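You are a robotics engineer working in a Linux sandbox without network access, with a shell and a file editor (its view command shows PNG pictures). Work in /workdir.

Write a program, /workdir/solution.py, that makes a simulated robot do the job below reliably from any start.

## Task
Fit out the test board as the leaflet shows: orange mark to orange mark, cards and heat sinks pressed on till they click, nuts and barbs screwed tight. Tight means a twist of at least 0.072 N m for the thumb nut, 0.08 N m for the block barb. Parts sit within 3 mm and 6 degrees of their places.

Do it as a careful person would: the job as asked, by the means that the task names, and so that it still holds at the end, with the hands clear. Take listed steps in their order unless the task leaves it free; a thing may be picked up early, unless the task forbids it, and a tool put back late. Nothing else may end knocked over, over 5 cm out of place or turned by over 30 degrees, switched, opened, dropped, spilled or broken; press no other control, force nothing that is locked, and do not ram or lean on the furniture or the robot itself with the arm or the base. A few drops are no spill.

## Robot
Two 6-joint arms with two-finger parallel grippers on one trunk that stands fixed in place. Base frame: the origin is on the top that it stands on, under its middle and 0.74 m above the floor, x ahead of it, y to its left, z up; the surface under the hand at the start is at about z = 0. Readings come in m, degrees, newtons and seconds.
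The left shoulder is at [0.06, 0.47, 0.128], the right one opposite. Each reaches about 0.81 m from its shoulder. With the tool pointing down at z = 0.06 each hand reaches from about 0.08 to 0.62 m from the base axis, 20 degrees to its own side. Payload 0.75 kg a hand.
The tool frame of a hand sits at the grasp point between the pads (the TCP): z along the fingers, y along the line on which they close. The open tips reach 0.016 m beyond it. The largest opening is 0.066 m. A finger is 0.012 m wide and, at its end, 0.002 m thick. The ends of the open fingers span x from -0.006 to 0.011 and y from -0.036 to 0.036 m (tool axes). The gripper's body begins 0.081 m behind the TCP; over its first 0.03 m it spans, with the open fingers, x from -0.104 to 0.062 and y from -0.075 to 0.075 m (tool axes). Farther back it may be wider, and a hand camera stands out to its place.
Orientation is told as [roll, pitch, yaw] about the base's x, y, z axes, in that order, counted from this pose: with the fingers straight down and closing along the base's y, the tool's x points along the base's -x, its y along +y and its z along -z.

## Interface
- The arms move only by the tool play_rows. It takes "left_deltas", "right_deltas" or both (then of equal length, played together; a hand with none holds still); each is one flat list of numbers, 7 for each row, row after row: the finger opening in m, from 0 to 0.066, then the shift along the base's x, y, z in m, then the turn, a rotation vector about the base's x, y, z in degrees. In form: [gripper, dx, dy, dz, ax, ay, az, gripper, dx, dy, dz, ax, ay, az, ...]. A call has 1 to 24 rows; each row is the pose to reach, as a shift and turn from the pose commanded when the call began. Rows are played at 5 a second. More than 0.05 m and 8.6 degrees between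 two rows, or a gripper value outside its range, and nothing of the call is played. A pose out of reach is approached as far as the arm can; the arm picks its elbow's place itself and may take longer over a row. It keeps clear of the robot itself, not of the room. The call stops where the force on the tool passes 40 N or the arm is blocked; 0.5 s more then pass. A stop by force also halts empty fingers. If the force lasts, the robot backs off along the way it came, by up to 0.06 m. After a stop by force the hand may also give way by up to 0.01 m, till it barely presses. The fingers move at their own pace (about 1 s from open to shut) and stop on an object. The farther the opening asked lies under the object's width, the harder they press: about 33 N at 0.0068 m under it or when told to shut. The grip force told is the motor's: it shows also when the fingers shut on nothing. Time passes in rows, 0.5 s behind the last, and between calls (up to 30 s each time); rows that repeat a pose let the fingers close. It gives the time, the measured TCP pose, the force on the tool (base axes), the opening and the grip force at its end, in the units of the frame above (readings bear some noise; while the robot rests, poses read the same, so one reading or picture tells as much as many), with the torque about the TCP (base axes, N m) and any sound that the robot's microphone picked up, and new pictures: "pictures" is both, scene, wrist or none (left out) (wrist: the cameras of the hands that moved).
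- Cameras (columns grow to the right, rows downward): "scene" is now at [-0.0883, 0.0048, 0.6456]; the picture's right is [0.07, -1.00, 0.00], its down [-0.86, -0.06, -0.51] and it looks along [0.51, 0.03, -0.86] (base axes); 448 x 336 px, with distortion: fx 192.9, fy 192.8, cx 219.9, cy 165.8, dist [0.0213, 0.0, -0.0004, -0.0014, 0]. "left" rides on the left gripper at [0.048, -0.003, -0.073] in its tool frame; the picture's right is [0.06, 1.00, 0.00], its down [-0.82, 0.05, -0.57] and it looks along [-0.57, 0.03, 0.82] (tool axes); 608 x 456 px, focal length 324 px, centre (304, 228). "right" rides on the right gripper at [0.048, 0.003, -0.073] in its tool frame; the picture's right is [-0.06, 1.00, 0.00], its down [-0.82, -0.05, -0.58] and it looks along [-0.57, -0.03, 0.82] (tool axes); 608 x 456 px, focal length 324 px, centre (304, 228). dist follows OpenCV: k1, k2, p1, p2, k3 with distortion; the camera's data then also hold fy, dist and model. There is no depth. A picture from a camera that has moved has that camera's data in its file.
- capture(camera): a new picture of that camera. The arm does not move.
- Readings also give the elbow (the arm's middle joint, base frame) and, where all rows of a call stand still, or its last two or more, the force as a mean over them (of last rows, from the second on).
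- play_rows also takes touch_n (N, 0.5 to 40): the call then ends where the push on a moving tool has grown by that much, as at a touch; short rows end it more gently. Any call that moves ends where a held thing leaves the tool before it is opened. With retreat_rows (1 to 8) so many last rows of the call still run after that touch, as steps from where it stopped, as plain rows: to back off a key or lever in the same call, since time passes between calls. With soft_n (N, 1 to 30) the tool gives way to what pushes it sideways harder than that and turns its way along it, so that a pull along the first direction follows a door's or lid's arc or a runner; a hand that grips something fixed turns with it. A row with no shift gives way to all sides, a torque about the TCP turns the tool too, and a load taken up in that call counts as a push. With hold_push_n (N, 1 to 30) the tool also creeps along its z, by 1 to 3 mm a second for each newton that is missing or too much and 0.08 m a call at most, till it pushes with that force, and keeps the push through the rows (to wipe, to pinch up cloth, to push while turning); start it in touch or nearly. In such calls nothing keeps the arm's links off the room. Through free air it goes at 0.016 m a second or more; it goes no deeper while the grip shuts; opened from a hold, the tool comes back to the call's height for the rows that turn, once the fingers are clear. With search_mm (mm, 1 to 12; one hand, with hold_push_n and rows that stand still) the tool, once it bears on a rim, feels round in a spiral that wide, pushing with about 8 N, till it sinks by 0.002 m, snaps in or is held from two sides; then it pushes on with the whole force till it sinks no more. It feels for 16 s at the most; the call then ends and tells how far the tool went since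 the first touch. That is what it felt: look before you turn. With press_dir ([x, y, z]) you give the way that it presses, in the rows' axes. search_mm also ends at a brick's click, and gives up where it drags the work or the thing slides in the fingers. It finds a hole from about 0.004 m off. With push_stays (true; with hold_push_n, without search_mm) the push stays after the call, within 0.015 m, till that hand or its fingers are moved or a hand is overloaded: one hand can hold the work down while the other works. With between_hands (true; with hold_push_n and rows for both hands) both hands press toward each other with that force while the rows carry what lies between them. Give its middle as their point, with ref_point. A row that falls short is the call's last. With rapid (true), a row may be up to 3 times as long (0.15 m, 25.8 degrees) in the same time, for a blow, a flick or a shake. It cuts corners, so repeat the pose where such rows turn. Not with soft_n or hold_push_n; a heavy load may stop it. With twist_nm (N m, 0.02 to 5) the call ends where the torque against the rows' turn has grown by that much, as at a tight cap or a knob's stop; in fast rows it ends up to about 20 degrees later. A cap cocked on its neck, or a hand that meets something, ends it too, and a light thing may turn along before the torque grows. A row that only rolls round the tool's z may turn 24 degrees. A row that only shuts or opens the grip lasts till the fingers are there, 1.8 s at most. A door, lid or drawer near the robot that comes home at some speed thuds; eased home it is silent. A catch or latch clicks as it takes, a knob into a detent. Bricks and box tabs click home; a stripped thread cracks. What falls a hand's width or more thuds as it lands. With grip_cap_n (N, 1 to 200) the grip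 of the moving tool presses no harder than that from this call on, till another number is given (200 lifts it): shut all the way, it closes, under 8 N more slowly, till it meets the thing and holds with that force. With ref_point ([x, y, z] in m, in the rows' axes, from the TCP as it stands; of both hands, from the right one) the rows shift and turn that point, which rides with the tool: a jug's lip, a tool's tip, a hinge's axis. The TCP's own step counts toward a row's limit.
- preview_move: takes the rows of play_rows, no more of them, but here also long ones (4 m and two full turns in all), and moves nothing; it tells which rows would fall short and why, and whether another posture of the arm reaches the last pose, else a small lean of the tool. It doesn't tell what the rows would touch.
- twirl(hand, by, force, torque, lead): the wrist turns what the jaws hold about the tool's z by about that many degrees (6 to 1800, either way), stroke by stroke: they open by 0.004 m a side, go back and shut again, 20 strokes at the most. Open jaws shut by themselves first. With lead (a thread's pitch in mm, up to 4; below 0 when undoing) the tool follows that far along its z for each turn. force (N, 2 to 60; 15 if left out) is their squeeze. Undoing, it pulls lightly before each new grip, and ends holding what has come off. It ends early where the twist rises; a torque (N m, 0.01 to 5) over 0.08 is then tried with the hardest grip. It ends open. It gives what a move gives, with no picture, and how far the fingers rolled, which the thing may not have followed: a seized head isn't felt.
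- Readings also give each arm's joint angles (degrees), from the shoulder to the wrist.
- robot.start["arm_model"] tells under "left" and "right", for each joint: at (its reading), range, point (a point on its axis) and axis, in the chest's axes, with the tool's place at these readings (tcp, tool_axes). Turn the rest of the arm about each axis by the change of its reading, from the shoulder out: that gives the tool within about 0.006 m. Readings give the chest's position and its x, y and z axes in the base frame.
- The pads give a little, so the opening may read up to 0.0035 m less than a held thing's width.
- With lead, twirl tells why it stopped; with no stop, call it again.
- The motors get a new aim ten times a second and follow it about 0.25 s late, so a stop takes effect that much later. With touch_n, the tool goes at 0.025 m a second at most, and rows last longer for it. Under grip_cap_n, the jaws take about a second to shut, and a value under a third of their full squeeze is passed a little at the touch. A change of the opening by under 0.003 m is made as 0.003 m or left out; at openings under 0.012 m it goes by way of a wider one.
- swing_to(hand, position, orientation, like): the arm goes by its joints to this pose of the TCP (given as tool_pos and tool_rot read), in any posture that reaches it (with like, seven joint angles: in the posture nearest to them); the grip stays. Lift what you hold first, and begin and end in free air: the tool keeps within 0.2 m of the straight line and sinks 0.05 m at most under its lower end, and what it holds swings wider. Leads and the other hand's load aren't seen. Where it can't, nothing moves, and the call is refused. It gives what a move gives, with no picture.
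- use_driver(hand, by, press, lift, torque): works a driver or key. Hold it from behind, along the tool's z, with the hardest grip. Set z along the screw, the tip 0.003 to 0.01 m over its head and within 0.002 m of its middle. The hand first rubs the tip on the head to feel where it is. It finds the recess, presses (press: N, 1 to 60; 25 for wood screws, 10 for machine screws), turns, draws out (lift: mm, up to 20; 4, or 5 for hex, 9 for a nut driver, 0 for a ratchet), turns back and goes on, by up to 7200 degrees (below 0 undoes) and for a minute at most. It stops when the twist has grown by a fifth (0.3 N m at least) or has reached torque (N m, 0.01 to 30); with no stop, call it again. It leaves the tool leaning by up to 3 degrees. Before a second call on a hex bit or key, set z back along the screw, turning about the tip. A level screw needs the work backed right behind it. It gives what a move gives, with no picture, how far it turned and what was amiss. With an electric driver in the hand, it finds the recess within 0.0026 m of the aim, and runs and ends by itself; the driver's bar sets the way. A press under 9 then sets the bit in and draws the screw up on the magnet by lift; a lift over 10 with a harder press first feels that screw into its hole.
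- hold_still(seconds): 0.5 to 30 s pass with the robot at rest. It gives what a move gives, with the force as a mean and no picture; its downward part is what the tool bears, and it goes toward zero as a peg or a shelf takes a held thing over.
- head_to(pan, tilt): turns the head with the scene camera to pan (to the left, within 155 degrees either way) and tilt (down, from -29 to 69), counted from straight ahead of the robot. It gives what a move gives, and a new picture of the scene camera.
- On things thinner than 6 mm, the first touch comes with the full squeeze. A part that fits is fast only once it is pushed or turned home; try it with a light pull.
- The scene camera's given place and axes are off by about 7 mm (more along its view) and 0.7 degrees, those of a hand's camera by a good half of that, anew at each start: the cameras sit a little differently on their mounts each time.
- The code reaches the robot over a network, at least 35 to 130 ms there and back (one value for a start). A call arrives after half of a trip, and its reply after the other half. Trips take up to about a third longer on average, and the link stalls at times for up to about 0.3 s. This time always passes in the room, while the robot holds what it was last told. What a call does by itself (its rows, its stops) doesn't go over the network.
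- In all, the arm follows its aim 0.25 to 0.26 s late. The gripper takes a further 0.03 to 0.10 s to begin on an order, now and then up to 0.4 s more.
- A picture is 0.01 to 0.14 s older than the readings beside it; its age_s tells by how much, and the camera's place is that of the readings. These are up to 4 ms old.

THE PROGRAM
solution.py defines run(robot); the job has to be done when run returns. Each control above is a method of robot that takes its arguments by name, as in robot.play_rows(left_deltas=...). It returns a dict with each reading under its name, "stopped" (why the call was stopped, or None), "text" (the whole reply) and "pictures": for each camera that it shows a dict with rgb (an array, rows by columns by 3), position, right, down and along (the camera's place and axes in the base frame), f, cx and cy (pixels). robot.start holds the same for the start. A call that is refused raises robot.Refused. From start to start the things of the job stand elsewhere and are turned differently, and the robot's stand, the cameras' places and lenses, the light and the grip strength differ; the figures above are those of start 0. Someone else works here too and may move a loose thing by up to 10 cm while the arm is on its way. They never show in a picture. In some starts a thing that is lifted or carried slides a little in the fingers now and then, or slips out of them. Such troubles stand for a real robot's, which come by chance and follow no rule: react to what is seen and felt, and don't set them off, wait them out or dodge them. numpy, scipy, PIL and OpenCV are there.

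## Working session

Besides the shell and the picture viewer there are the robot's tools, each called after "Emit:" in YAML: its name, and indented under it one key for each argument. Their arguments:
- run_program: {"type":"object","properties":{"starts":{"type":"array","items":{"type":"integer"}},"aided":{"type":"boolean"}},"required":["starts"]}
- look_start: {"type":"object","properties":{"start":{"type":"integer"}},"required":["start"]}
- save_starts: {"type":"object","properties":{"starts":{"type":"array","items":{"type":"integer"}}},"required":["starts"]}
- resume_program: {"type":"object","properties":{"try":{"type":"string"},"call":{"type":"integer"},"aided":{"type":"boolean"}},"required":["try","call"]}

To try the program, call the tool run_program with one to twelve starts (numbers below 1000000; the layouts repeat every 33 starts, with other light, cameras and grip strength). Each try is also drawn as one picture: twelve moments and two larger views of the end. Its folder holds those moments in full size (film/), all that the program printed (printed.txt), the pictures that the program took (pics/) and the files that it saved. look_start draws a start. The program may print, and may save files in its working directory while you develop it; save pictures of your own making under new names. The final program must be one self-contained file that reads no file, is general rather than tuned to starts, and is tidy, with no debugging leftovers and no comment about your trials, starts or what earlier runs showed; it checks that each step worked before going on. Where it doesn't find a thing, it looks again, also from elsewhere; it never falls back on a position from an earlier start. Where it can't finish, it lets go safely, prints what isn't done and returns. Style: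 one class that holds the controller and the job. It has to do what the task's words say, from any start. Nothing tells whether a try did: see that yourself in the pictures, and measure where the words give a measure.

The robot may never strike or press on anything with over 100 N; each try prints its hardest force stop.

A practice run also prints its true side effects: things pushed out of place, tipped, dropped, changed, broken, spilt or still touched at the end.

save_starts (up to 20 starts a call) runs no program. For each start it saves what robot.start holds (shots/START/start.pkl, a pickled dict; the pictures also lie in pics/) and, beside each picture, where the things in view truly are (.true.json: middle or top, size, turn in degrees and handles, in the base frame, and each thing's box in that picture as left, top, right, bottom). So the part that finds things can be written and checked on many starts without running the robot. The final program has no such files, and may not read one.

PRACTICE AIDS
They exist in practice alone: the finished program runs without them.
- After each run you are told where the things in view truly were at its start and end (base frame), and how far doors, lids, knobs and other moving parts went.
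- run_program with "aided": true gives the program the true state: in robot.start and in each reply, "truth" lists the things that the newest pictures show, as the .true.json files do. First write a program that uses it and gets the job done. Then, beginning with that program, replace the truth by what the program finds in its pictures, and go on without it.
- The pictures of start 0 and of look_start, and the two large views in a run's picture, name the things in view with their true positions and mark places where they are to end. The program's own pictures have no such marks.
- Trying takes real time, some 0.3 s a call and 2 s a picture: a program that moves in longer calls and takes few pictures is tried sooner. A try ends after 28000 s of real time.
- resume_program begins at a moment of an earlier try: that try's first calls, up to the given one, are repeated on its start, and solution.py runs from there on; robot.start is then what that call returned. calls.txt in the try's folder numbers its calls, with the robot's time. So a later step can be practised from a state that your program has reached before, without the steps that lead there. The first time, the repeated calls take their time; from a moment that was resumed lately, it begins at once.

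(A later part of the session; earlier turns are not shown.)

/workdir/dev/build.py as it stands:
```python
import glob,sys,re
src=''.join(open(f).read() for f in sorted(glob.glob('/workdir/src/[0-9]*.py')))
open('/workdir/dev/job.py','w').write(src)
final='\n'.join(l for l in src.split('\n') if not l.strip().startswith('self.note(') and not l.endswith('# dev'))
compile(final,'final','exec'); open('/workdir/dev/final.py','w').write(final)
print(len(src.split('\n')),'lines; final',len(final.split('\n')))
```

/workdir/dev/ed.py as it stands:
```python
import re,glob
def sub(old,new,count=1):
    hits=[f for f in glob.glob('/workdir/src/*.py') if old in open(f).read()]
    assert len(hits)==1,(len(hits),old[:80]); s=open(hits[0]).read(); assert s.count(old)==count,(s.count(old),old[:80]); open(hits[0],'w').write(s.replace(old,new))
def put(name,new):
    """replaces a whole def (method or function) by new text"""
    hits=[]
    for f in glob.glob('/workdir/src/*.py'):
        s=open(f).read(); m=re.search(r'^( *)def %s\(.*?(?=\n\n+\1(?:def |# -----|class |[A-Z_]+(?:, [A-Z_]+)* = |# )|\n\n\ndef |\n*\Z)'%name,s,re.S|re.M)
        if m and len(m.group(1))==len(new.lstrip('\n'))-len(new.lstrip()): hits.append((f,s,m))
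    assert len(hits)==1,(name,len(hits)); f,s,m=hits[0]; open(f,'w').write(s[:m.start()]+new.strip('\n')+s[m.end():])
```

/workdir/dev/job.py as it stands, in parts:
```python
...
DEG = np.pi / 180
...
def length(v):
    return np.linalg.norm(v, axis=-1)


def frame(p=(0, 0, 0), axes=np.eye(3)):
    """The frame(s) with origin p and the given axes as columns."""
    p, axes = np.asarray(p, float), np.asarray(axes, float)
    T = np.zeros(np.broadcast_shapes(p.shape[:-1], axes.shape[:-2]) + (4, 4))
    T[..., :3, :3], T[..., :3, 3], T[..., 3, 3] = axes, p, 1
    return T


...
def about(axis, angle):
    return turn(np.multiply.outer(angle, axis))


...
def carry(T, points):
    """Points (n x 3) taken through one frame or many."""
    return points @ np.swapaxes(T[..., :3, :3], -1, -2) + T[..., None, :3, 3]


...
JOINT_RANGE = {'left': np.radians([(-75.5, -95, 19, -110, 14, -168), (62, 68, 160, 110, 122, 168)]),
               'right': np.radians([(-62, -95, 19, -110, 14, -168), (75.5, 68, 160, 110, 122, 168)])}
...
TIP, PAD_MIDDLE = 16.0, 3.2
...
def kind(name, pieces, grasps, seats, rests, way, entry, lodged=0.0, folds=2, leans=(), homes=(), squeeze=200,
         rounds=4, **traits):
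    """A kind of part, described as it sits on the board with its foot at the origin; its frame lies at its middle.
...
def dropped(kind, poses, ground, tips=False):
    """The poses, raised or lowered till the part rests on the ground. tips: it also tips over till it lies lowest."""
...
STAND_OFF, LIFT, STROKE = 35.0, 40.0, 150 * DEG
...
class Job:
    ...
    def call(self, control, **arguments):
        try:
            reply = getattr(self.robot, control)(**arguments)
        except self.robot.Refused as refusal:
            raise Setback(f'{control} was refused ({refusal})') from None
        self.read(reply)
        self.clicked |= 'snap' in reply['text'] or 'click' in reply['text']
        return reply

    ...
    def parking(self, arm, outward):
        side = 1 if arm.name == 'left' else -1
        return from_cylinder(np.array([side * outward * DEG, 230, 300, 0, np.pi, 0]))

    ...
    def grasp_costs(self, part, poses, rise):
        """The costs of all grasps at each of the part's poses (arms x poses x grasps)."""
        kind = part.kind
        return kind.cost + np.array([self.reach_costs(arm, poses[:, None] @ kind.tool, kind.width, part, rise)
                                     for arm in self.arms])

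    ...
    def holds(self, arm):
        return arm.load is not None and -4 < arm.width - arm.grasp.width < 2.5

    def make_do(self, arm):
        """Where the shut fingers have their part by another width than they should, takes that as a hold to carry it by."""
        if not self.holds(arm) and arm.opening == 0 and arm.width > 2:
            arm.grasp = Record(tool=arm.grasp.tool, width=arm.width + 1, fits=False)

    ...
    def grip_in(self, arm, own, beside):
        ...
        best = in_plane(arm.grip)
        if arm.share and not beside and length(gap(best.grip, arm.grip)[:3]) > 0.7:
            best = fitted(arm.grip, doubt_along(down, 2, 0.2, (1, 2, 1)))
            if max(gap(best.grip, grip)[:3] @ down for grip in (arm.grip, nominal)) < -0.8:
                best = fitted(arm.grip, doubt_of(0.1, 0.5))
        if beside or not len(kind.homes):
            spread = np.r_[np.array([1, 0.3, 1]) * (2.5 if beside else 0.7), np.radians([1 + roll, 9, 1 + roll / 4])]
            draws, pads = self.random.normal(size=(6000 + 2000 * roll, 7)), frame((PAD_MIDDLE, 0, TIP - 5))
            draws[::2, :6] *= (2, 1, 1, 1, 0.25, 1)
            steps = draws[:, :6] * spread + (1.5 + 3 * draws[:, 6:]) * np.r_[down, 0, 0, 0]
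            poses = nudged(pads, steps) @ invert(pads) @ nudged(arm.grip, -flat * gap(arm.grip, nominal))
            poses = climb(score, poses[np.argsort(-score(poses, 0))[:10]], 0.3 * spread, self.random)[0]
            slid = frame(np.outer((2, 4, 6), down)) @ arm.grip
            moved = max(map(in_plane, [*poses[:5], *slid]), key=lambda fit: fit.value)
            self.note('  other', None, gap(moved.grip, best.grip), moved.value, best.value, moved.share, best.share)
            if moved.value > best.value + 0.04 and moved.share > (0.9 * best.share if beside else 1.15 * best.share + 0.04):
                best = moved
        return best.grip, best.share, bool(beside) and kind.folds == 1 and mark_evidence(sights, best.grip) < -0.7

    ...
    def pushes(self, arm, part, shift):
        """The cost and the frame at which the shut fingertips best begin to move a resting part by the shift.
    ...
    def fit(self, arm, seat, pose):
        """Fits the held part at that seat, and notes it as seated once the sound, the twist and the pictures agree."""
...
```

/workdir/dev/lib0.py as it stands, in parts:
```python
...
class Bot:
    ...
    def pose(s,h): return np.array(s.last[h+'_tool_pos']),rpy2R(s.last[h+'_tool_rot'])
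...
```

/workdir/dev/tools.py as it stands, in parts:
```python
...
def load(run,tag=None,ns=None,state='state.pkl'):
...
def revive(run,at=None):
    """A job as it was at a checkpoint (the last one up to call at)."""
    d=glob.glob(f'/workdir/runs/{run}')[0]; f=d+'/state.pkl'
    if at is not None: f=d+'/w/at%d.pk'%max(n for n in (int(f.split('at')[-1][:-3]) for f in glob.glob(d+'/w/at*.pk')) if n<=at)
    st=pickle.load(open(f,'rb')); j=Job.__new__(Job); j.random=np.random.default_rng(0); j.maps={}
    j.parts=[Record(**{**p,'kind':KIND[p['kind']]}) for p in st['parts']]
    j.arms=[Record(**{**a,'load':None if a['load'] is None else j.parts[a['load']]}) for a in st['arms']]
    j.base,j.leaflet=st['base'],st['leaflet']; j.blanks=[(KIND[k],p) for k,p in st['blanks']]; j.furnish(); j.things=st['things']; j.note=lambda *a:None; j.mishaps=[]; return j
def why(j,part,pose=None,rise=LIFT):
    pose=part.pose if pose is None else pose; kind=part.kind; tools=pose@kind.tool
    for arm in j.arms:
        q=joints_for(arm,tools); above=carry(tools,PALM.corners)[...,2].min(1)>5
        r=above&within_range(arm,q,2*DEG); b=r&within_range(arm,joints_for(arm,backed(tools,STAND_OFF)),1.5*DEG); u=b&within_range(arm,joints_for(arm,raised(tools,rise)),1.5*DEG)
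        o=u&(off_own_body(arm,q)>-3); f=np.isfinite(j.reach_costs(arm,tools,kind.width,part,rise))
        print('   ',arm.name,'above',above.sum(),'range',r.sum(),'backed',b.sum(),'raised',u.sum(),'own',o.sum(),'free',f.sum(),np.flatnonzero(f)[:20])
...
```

View /workdir/v/a.png

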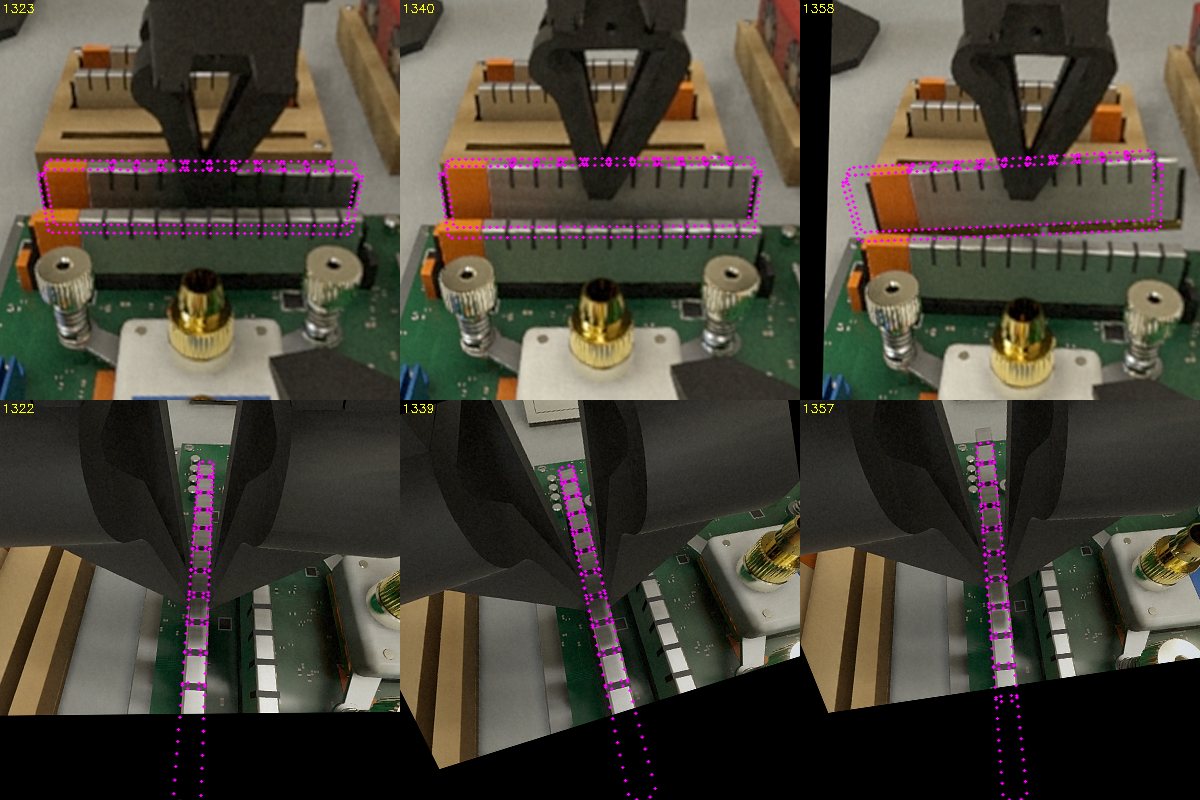

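```bash
cd /workdir/dev; cat > /tmp/x.py <<'EOF'
from ed import *
sub("            draws[::2, :6] *= (2, 1, 1, 1, 0.25, 1)\n","")
sub('''            moved = max(map(in_plane, [*poses[:5], *slid]), key=lambda fit: fit.value)
''','''            moved = max(map(in_plane, [*poses[:5], *slid]), key=lambda fit: fit.value)
            along = moved.grip @ frame(np.outer((-10, -5, 5, 10), np.eye(3)[np.argmax(kind.half)]))
            moved = max([moved, *map(in_plane, along[:4 * bool(beside and len(kind.homes))])], key=lambda fit: fit.value)
''')
# holding
sub("return arm.load is not None and -4 < arm.width - arm.grasp.width < 2.5","return arm.load is not None and max(arm.grasp.width - 4, 0.8) < arm.width < arm.grasp.width + 2.5")
sub("if not self.holds(arm) and arm.opening == 0 and arm.width > 2:","if not self.holds(arm) and arm.opening == 0 and arm.width > 2 and 'left the tool' not in str(self.halt):")
sub('''        self.clicked |= 'snap' in reply['text'] or 'click' in reply['text']
''','''        heard = ' '.join(line for line in reply['text'].splitlines() if 'heard' in line)
        self.clicked = 'snap' in heard or 'click' in heard or self.clicked and 'pop' not in heard
''')
EOF
PYTHONPATH=. python3 /tmp/x.py; python3 build.py; grep -h "heard" ../runs/0[23]*/out.txt | sed -E 's/^ *[0-9]+ //' | cut -c1-100 | sort | uniq -c | sort -rn | head -20; awk '/===== graph/{c++} c>=1' ../runs/031_start90/out.txt | grep -vE "other" | cut -c1-200 | head -70
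```

```text
2613 lines; final 2590
    220 play_rows heard: snap  
      2 play_rows heard: pop  
      1 play_rows the right tool went since the first touch: [-0.0022, -0.0023, -0.0026]|heard: snap|stopped
      1 play_rows heard: thud|stopped in row 6 (right hand): the held thing left the tool; the commanded pos
      1 play_rows heard: thud  
===== graphics card t 2498.1
saved w/at1451.pk 1451 calls 5665 s real 173.1 s cpu, t None
1455 examined 0.63 [0.0 0.0 0.6 | 0.0 0.0 0.0] inf left graphics card at [-258.9  205.4    8.5] up [ 1.  0. -0.]  1.00
1455 shove inf 128 0  
Setback: no grasp gets the graphics card fitted.
1461 examined 0.62 [0.0 0.0 -0.2 | 0.0 0.0 0.0] inf left graphics card at [-259.3  205.9    9. ] up [ 1.    0.01 -0.01]  1.00
1461 shove inf 126 0  
Setback: no grasp gets the graphics card fitted.
1467 examined 0.63 [0.0 0.0 -0.1 | 0.0 0.0 0.0] inf left graphics card at [-259.2  205.7    8.8] up [ 1.    0.01 -0.01]  1.01
1467 shove inf 127 0  
Setback: no grasp gets the graphics card fitted.
1473 examined 0.68 [0.0 0.0 0.7 | 0.0 0.0 0.0] inf left graphics card at [-258.9  205.4    8.4] up [ 1. -0.  0.]  1.06
1473 shove inf 127 0  
Setback: no grasp gets the graphics card fitted.
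1479 examined 0.69 [0.0 0.0 0.6 | 0.0 0.0 0.0] inf left graphics card at [-259.1  205.6    8.4] up [ 1.  0. -0.]  1.18
1479 shove inf 127 0  
Setback: no grasp gets the graphics card fitted.
1485 examined 0.67 [0.0 0.0 0.3 | 0.0 0.0 0.0] inf left graphics card at [-258.9  205.5    8.5] up [ 1. -0. -0.]  1.07
1485 shove inf 127 0  
Setback: no grasp gets the graphics card fitted.
1491 examined 0.70 [0.0 0.0 0.6 | 0.0 0.0 0.0] 23.81 left graphics card at [-259.2  205.6    8.5] up [ 1.  0. -0.]  1.11
     take graphics card left IMPROVISED skew 36 span 42 lean 46 w 50.0 fits False
1494 stand-off [-0.6 -0.0 -0.4 | 1.2 1.5 -0.2] 0.64  
1496 arrived [0.9 -0.1 -0.1 | -0.4 -0.6 -0.3]  
1497 settled [0.6 0.2 -0.2 | -0.3 -0.5 -0.2]  
1499 closed -37.00 33.20  
Setback: the graphics card has slipped out.
1509 not found graphics card at [-223.   184.4   24. ] up [ 0.96  0.11 -0.28]  0.52
Setback: the graphics card is not where it was.
     search graphics card [-223.05  184.39   24.03]
1524 examined 0.62 [0.0 0.0 0.1 | 0.0 0.0 0.0] 25.58 left graphics card at [-273.5  218.2    8.9] up [ 1.    0.   -0.01]  0.98
     take graphics card left IMPROVISED skew 36 span 38 lean 43 w 50.0 fits False
1527 stand-off [-0.0 0.3 0.0 | 0.1 -0.6 -0.0] 0.68  
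1529 arrived [-2.2 -1.1 -1.0 | -0.4 -0.3 -0.5]  
1535 settled [-1.8 0.3 -1.0 | 0.0 -0.1 -0.9]  
1537 closed -32.70 33.00  
Setback: the graphics card has slipped out.
     hand over from left
     1542 play_rows stopped in row 10 (left hand): the held thing left the tool; the commanded pose is now the measured one | stopped: stopped in row 10 (left hand): the held thing left the tool; the 
Setback: stopped in row 10 (left hand): the held thing left the tool; the commanded pose is now the measured one.
     hand over from left
1550 grip [-3.4 8.6 0.8 | -12.0 3.7 10.0] 0.18 [-3.2 8.6 2.1 | -12.0 4.1 9.9] True  
     hand over from left
1555 grip [1.2 -8.2 10.4 | 9.2 -7.8 -11.6] 0.27 [-2.0 0.5 12.5 | -3.0 -3.2 -2.1] True  
     take graphics card right 18 lean 55 w 16.5 fits True
1558 stand-off [-0.0 -0.4 -0.1 | -0.0 -0.3 0.2] 0.28  
1560 arrived [-0.5 0.8 1.9 | 0.3 -0.0 0.2]  
1561 settled [-0.1 -0.4 0.2 | -0.2 -0.3 0.2]  
1563 closed -16.50 25.70  
Setback: the fingers missed the graphics card.
     hand over from left
Setback: no clear way for the left arm.
     hand over from left
Setback: no clear way for the left arm.
     hand over from left
Setback: no clear way for the left arm.
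     hand over from left
Setback: no clear way for the left arm.
     hand over from left
Setback: no clear way for the left arm.
GAVE UP the graphics card does not get fitted
Setback: no clear way for the left arm.
Setback: no clear way for the left arm.
Setback: no clear way for the left arm.
Setback: no clear way for the left arm.
Setback: no clear way for the left arm.
Setback: no clear way for the left arm.
LEFT [('graphics card', 1)]
saved state.pkl 1588 calls 6229 s real 304.2 s cpu, t 2822.8
```

```bash
cd /workdir/dev; cat > /tmp/x.py <<'EOF'
from ed import *
sub(" and 'left the tool' not in str(self.halt):",":")
EOF
PYTHONPATH=. python3 /tmp/x.py; python3 build.py; cat > /tmp/t6.py <<'EOF'
from tools import *
j=revive('031_start90',1452); k=KIND['graphics card']; part=next(p for p in j.parts if p.kind is k)
V,st=load('031_start90',ns=range(1456,1462)); part.pose=next(T for kk,T,s in V[-1].parts if kk==k.name); part.seen=part.pose
print(j.base[:3,3],part.pose, JOINT_RANGE['left']/DEG)
for arm in j.arms: arm.q=j.parking(arm,25)
why(j,part)
shifts = about(Z, np.arange(24) * np.pi / 12)[:, None, :3, 0] * np.arange(10, 161, 10)[:, None]
ground=j.ground(part)
poses = dropped(k, (frame(shifts) @ part.pose).reshape(-1, 4, 4), ground).reshape(24, -1, 4, 4)
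clear = np.logical_and.accumulate(poses[..., 2, 3] < part.pose[2, 3] + 1.5, 1)
g=j.grasp_costs(part,poses.reshape(-1,4,4),LIFT).min((0,2)).reshape(24,-1)
for a in range(24): print(a*15,' '.join('  . ' if not c else '%4.1f'%x for c,x in zip(clear[a],g[a])))
for a in (0,1,2,3,4,22,23):
    for d in (3,7,11):
        c,t=j.pushes(j.arms[0],part,shifts[a,d]); print(a*15,length(shifts[a,d]).round(),'%.1f'%c,None if t is None else (carry(t,np.array([[0,0,TIP]]))[0].round(),t[:3,2].round(2)))
im=np.uint8(np.clip(ground/3,0,255)); h=j.ground(); cv2.imwrite('/workdir/v/a.png',cv2.resize(np.uint8(np.clip(h/2.5,0,255))[::-1,::-1],None,fx=1.5,fy=1.5,interpolation=0))
EOF
./py /tmp/t6.py
```

```text
2613 lines; final 2590
[-259.58  -75.53    0.  ] [[   0.     -0.15    0.99 -258.93]
 [   0.     -0.99   -0.15  205.43]
 [   1.      0.     -0.      8.52]
 [   0.      0.      0.      1.  ]] [[ -75.5  -95.    19.  -110.    14.  -168. ]
 [  62.    68.   160.   110.   122.   168. ]]
    left above 16 range 0 backed 0 raised 0 own 0 free 0 []
    right above 16 range 0 backed 0 raised 0 own 0 free 0 []
0  inf  inf  inf  inf  inf  inf  inf  inf  inf  inf  inf  3.0  1.4   .    .    . 
15  inf  inf  inf  inf  inf   .    .    .    .    .    .    .    .    .    .    . 
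30  inf  inf  inf   .    .    .    .    .    .    .    .    .    .    .    .    . 
45  inf  inf   .    .    .    .    .    .    .    .    .    .    .    .    .    . 
60  inf  inf   .    .    .    .    .    .    .    .    .    .    .    .    .    . 
75  inf  inf   .    .    .    .    .    .    .    .    .    .    .    .    .    . 
90  inf  inf   .    .    .    .    .    .    .    .    .    .    .    .    .    . 
105  inf  inf   .    .    .    .    .    .    .    .    .    .    .    .    .    . 
120  inf  inf  inf   .    .    .    .    .    .    .    .    .    .    .    .    . 
135  inf  inf  inf  inf  inf   .    .    .    .    .    .    .    .    .    .    . 
150  inf  inf  inf  inf  inf  inf  inf  inf  inf  inf  inf   .    .    .    .    . 
165  inf  inf  inf  inf  inf  inf  inf  inf  inf  inf  inf  inf  inf  inf  inf  inf
180  inf  inf  inf  inf  inf  inf  inf  inf  inf  inf  inf  inf  inf  inf  inf  inf
195  inf  inf  inf  inf  inf  inf  inf  inf  inf  inf  inf  inf  inf  inf  inf  inf
210  inf  inf  inf  inf  inf  inf  inf  inf  inf  inf  inf  inf  inf  inf  inf  inf
225  inf  inf  inf  inf  inf  inf  inf  inf  inf  inf  inf  inf  inf  inf  inf  inf
240  inf  inf  inf  inf  inf  inf  inf  inf  inf  inf  inf  inf  inf  inf  inf  inf
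255  inf  inf  inf  inf  inf  inf  inf  inf  inf  inf  inf  inf  inf  inf  inf  inf
270  inf  inf  inf  inf  inf  inf  inf  inf  inf  inf  inf  inf  inf  inf  inf   . 
285  inf  inf  inf  inf  inf  inf  inf  inf  inf  inf  inf  inf  inf  inf  inf  inf
300  inf  inf  inf  inf  inf  inf  inf  inf  inf  inf  inf  inf  inf  inf  inf  inf
315  inf  inf  inf  inf  inf  inf  inf  inf  inf  inf  inf  3.9  2.1  1.6  1.5  1.5
330  inf  inf  inf  inf  inf  inf  inf  inf  inf  inf  5.4  2.5  1.3  inf  inf   . 
345  inf  inf  inf  inf  inf  inf  inf  inf  inf  inf  3.3  2.3  3.8   .    .    . 
0 40.0 1.6 (array([-272.,  208.,   20.]), array([-0.69,  0.28, -0.67]))
0 80.0 inf (array([-286.,  202.,   19.]), array([-0.25, -0.04, -0.97]))
0 120.0 2.9 (array([-273.,  202.,   20.]), array([-0.61,  0.04, -0.79]))
15 40.0 inf (array([-267.,  201.,   18.]), array([-0.19,  0.15, -0.97]))
15 80.0 inf (array([-299.,  197.,   13.]), array([ 0.4 ,  0.34, -0.85]))
15 120.0 1.3 (array([-273.,  205.,   20.]), array([-0.67,  0.17, -0.72]))
30 40.0 2.7 (array([-301.,  178.,   19.]), array([-0.74, -0.13, -0.66]))
30 80.0 inf (array([-284.,  188.,   20.]), array([-0.37,  0.01, -0.93]))
30 120.0 inf (array([-313.,  174.,    5.]), array([-0.47, -0.11, -0.88]))
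45 40.0 inf (array([-302.,  160.,   20.]), array([ 0.29, -0.44, -0.85]))
45 80.0 inf (array([-303.,  161.,   16.]), array([-0.26,  0.38, -0.89]))
45 120.0 inf (array([-305.,  162.,    8.]), array([ 0.49, -0.23, -0.84]))
60 40.0 inf (array([-268.,  188.,   19.]), array([-0.03, -0.02, -1.  ]))
60 80.0 inf (array([-295.,  142.,    9.]), array([-0.04,  0.43, -0.9 ]))
60 120.0 inf (array([-297.,  144.,   20.]), array([-0.41,  0.42, -0.81]))
330 40.0 inf (array([-296.,  224.,   10.]), array([ 0.23,  0.33, -0.92]))
330 80.0 inf (array([-300.,  231.,   10.]), array([-0.21, -0.69, -0.69]))
330 120.0 inf (array([-294.,  229.,   10.]), array([ 0.14, -0.42, -0.9 ]))
345 40.0 inf (array([-293.,  215.,   15.]), array([ 0.26,  0.31, -0.92]))
345 80.0 inf (array([-294.,  214.,   17.]), array([ 0.3 , -0.59, -0.75]))
345 120.0 inf (array([-299.,  214.,   13.]), array([ 0.2 ,  0.02, -0.98]))
```

View /workdir/v/a.png

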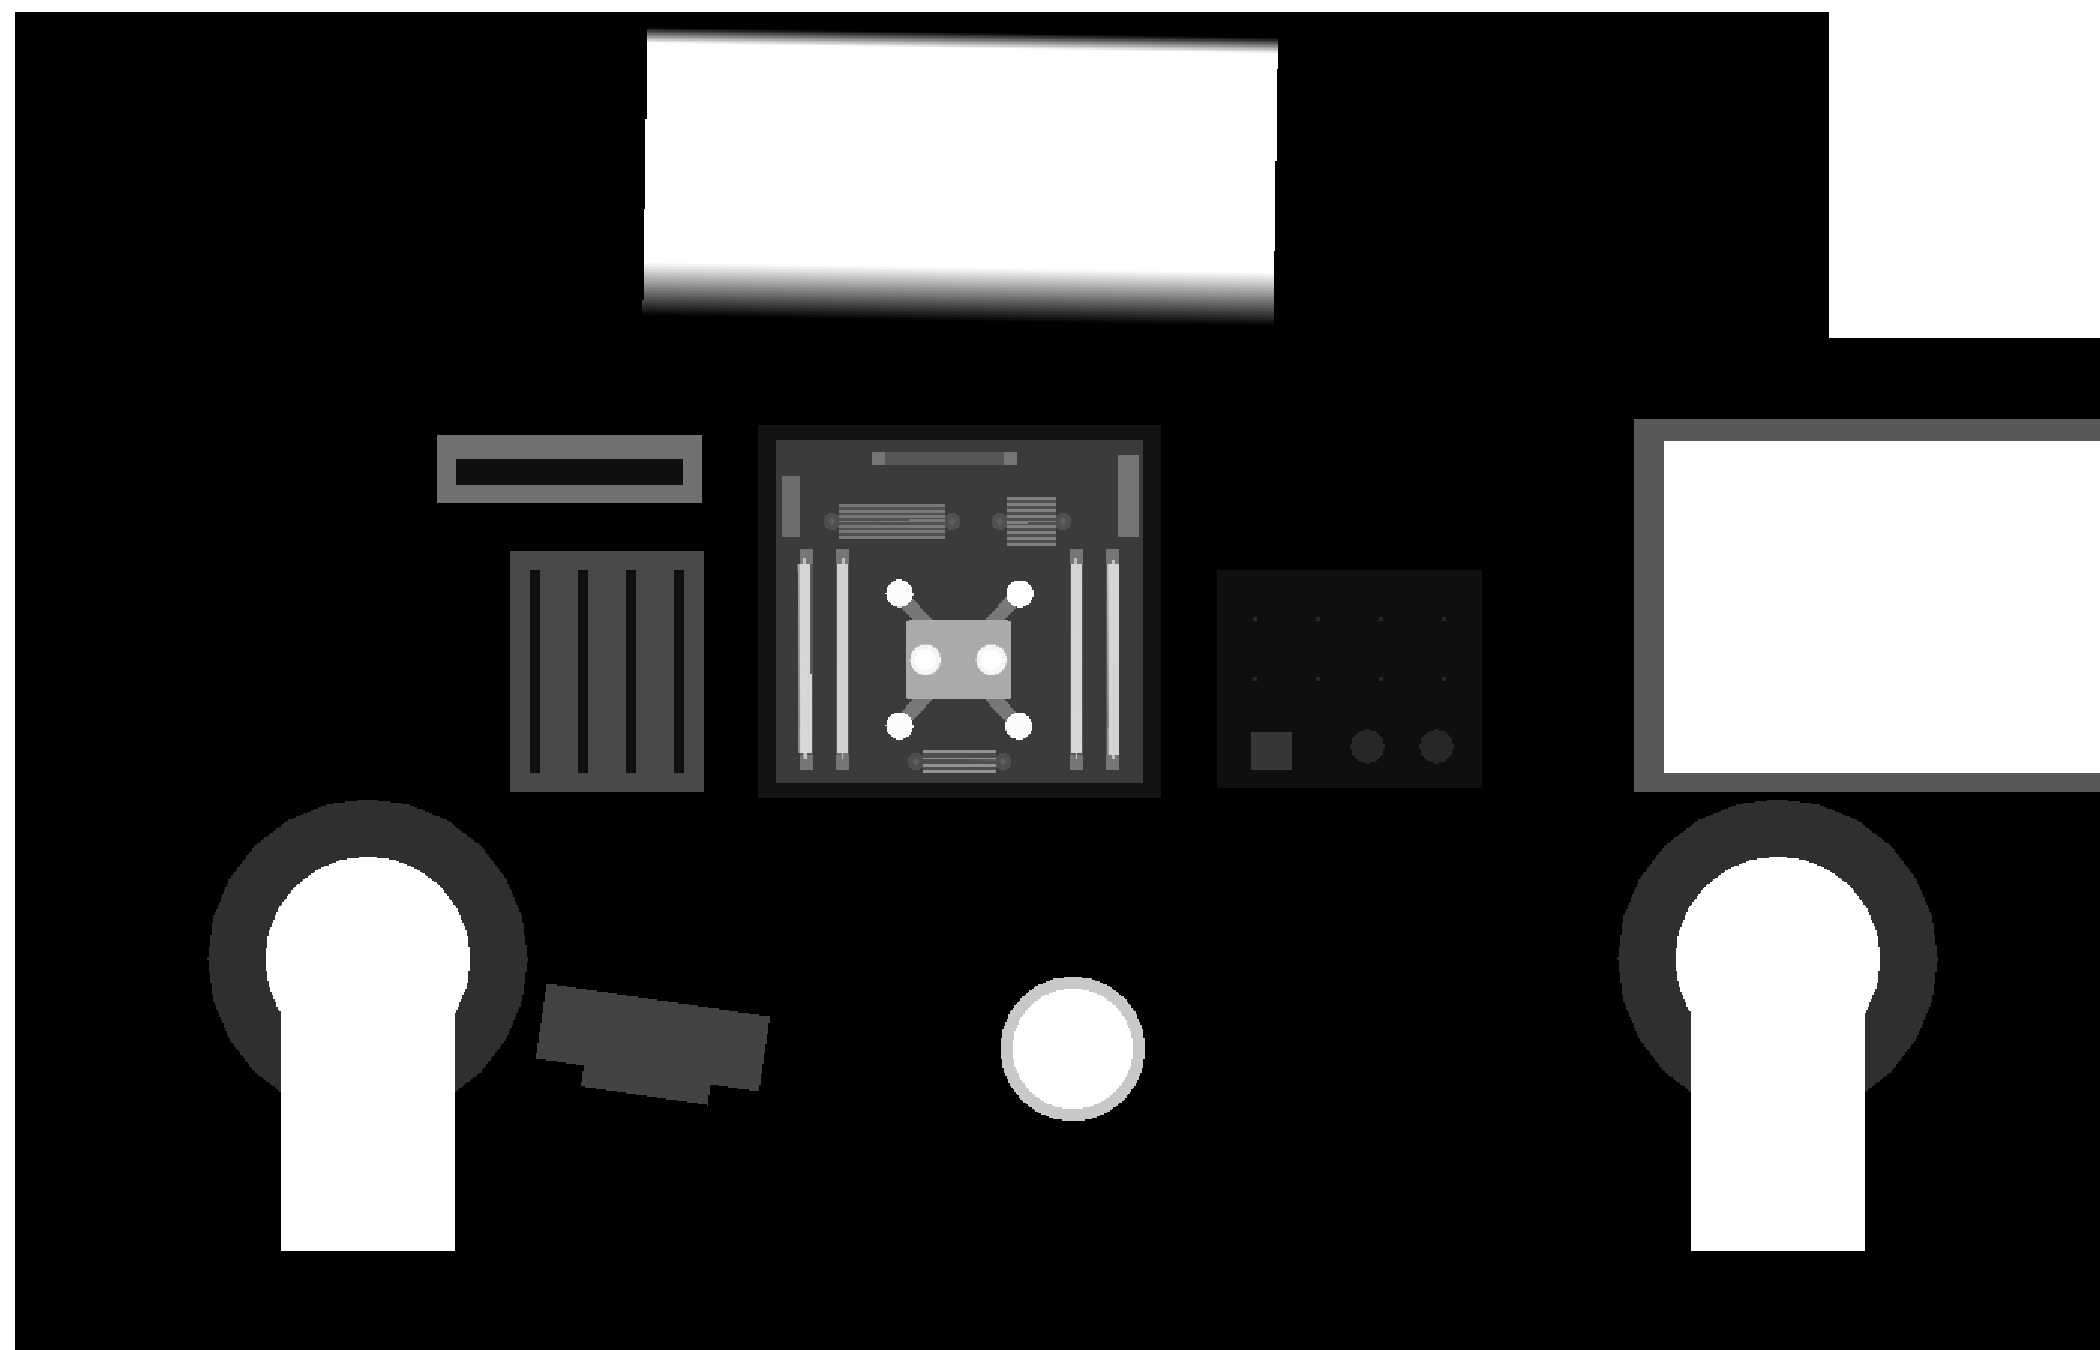

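```bash
cd /workdir; grep -h -A6 -E "examined [0-9.]+ \[[^]]*\] (1[5-9]|[2-9][0-9])\.[0-9]+" runs/02[6-9]*/out.txt runs/03*/out.txt | grep -E "examined|take|closed|Setback" | sed -E 's/\[[^]]*\]//g; s/ +/ /g' | cut -c1-90 | tr '\n' ';' | sed 's/; *[0-9]* examined/\n/g' | cut -c1-220 | head -40; grep -h " shove " runs/*/out.txt | head -30
```

```text
 270 examined 0.63 17.10 left 33 narrow heat sink at up true yaw -166.0 tilt 90 1.15; take narrow heat sink left 33 lean 1 w 48 fits False; 277 closed -1.20 29.80 
 0.48 15.83 right 145 thumb nut at up true yaw -101.0 tilt 90 0.67 0.95 0.33; take thumb nut right 145 lean 15 w 17.6 fits False; 978 closed -0.90 32.90 
 0.60 24.34 left narrow heat sink at up true yaw -39.0 tilt 90 1.15; take narrow heat sink left IMPROVISED skew 0 span 22 lean 35 w 20 fits False;Setback: the fingers do not get around the narrow heat sink.
 0.68 12.89 left narrow heat sink at up true yaw -39.0 tilt 90 1.21; take narrow heat sink left IMPROVISED skew 0 span 22 lean 21 w 20 fits False
 0.48 15.50 right block barb at up true yaw -35.0 tilt 90 0.43 0.50 0.91; take block barb right 37 lean 15 w 19.6 fits False;1081 closed -1.20 29.80 
 0.53 22.23 left narrow heat sink at up true yaw -176.0 tilt 90 1.02; take narrow heat sink left IMPROVISED skew 0 span 22 lean 30 w 20 fits False; 355 closed -1.20 32.70 
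 0.68 18.30 left narrow heat sink at up true yaw -33.0 tilt 90 1.25; take narrow heat sink left IMPROVISED skew 1 span 50 lean 37 w 48 fits False;Setback: the fingers do not get around the narrow heat sink.
 0.63 13.79 left narrow heat sink at up true yaw -32.0 tilt 90 1.11; take narrow heat sink left 50 lean 30 w 20 fits False
 0.53 24.40 left narrow heat sink at up true yaw -81.0 tilt 90 1.07; take narrow heat sink left IMPROVISED skew 1 span 22 lean 18 w 20 fits False; 245 closed -1.20 33.10 
 0.54 24.35 left narrow heat sink at up true yaw -3.0 tilt 90 1.06; take narrow heat sink left IMPROVISED skew 0 span 22 lean 27 w 20 fits False; 267 closed -1.20 33.20 
 0.46 28.57 left narrow heat sink at up true yaw -88.0 tilt 90 0.92; take narrow heat sink left IMPROVISED skew 0 span 22 lean 15 w 20 fits False; 302 closed -1.20 33.10 
 0.57 16.65 left graphics card at up 0.97; take graphics card left IMPROVISED skew 1 span 52 lean 34 w 50.0 fits False; 129 closed -0.40 32.70 
 0.63 17.16 left graphics card at up 0.97; take graphics card left IMPROVISED skew 7 span 54 lean 25 w 50.0 fits False; 122 closed 1.30 33.30 
 0.56 16.51 left graphics card at up 0.84; take graphics card left IMPROVISED skew 2 span 52 lean 29 w 50.0 fits False; 139 closed -0.20 33.10 
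 0.46 24.51 left block barb at up true yaw 22.0 tilt 90 0.44 0.59 0.85; take block barb left IMPROVISED skew 0 span 30 lean 26 w 29.0 fits False;1210 closed -1.60 32.60 
 0.46 24.42 left block barb at up true yaw -4.0 tilt 90 0.44 0.50 0.82; take block barb left IMPROVISED skew 0 span 30 lean 30 w 29.0 fits False;1234 closed -1.60 32.80 
 0.56 17.26 left narrow heat sink at up true yaw -176.0 tilt 90 1.09; take narrow heat sink left IMPROVISED skew 11 span 24 lean 18 w 20 fits False; 371 closed -0.80 31.30 
 0.39 16.38 left block barb at up true yaw -92.0 tilt 90 0.48 0.46 0.79; take block barb left IMPROVISED skew 0 span 30 lean 37 w 29.0 fits False;1135 closed -1.60 32.20 
 0.42 15.98 left block barb at up true yaw 127.0 tilt 90 0.49 0.55 0.82; take block barb left 204 lean 30 w 19.6 fits False;1181 closed -1.40 32.50 
 0.66 17.02 left graphics card at up 0.99; take graphics card left IMPROVISED skew 2 span 52 lean 31 w 50.0 fits False; 152 closed -0.40 33.60 
 0.57 16.61 right graphics card at up 0.97; take graphics card right IMPROVISED skew 14 span 52 lean 24 w 50.0 fits False;1604 closed -50.00 25.70 ;Setback: the fingers missed the graphics card.
 0.60 16.50 left graphics card at up 1.02; take graphics card left IMPROVISED skew 10 span 52 lean 31 w 50.0 fits False;1623 closed 0.20 32.30 
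 0.45 15.63 left block barb at up true yaw -148.0 tilt 90 0.39 0.65 0.89; take block barb left IMPROVISED skew 7 span 20 lean 36 w 19.6 fits False;1157 closed -1.40 33.00 
 0.70 23.81 left graphics card at up 1.11; take graphics card left IMPROVISED skew 36 span 42 lean 46 w 50.0 fits False;1499 closed -37.00 33.20 ;Setback: the graphics card has slipped out.
 0.62 25.58 left graphics card at up 0.98; take graphics card left IMPROVISED skew 36 span 38 lean 43 w 50.0 fits False;1537 closed -32.70 33.00 ;Setback: the graphics card has slipped out.
 0.67 15.86 left narrow heat sink at up true yaw -151.0 tilt 90 1.20; take narrow heat sink left IMPROVISED skew 2 span 56 lean 22 w 48 fits False;Setback: the narrow heat sink is not where it was.;Setback: the narrow he
 0.46 15.55 left memory stick at up true yaw -90.0 tilt 2 0.73; take memory stick left IMPROVISED skew 18 span 38 lean 5 w 36.0 fits False;1628 closed -29.90 30.60 
 0.49 18.49 right memory stick at up true yaw -90.0 tilt 2 0.64; take memory stick right IMPROVISED skew 15 span 40 lean 26 w 36.0 fits False;Setback: the fingers do not get around the memory stick.;Setback: the memory s
 0.44 22.17 right block barb at up true yaw 46.0 tilt 90 0.46 0.45 0.84; take block barb right IMPROVISED skew 0 span 30 lean 25 w 29.0 fits False; 947 closed -1.40 31.90 
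 0.46 15.73 right block barb at up true yaw 112.0 tilt 90 0.46 0.57 0.85; take block barb right IMPROVISED skew 5 span 30 lean 35 w 29.0 fits False; 975 closed -1.60 32.60 
 0.75 18.54 left graphics card at up 1.19; take graphics card left IMPROVISED skew 9 span 52 lean 20 w 50.0 fits False;1592 closed -0.50 32.70 ;
1455 shove inf 128 0  
1461 shove inf 126 0  
1467 shove inf 127 0  
1473 shove inf 127 0  
1479 shove inf 127 0  
1485 shove inf 127 0  
1607 shove inf 14 0  
```

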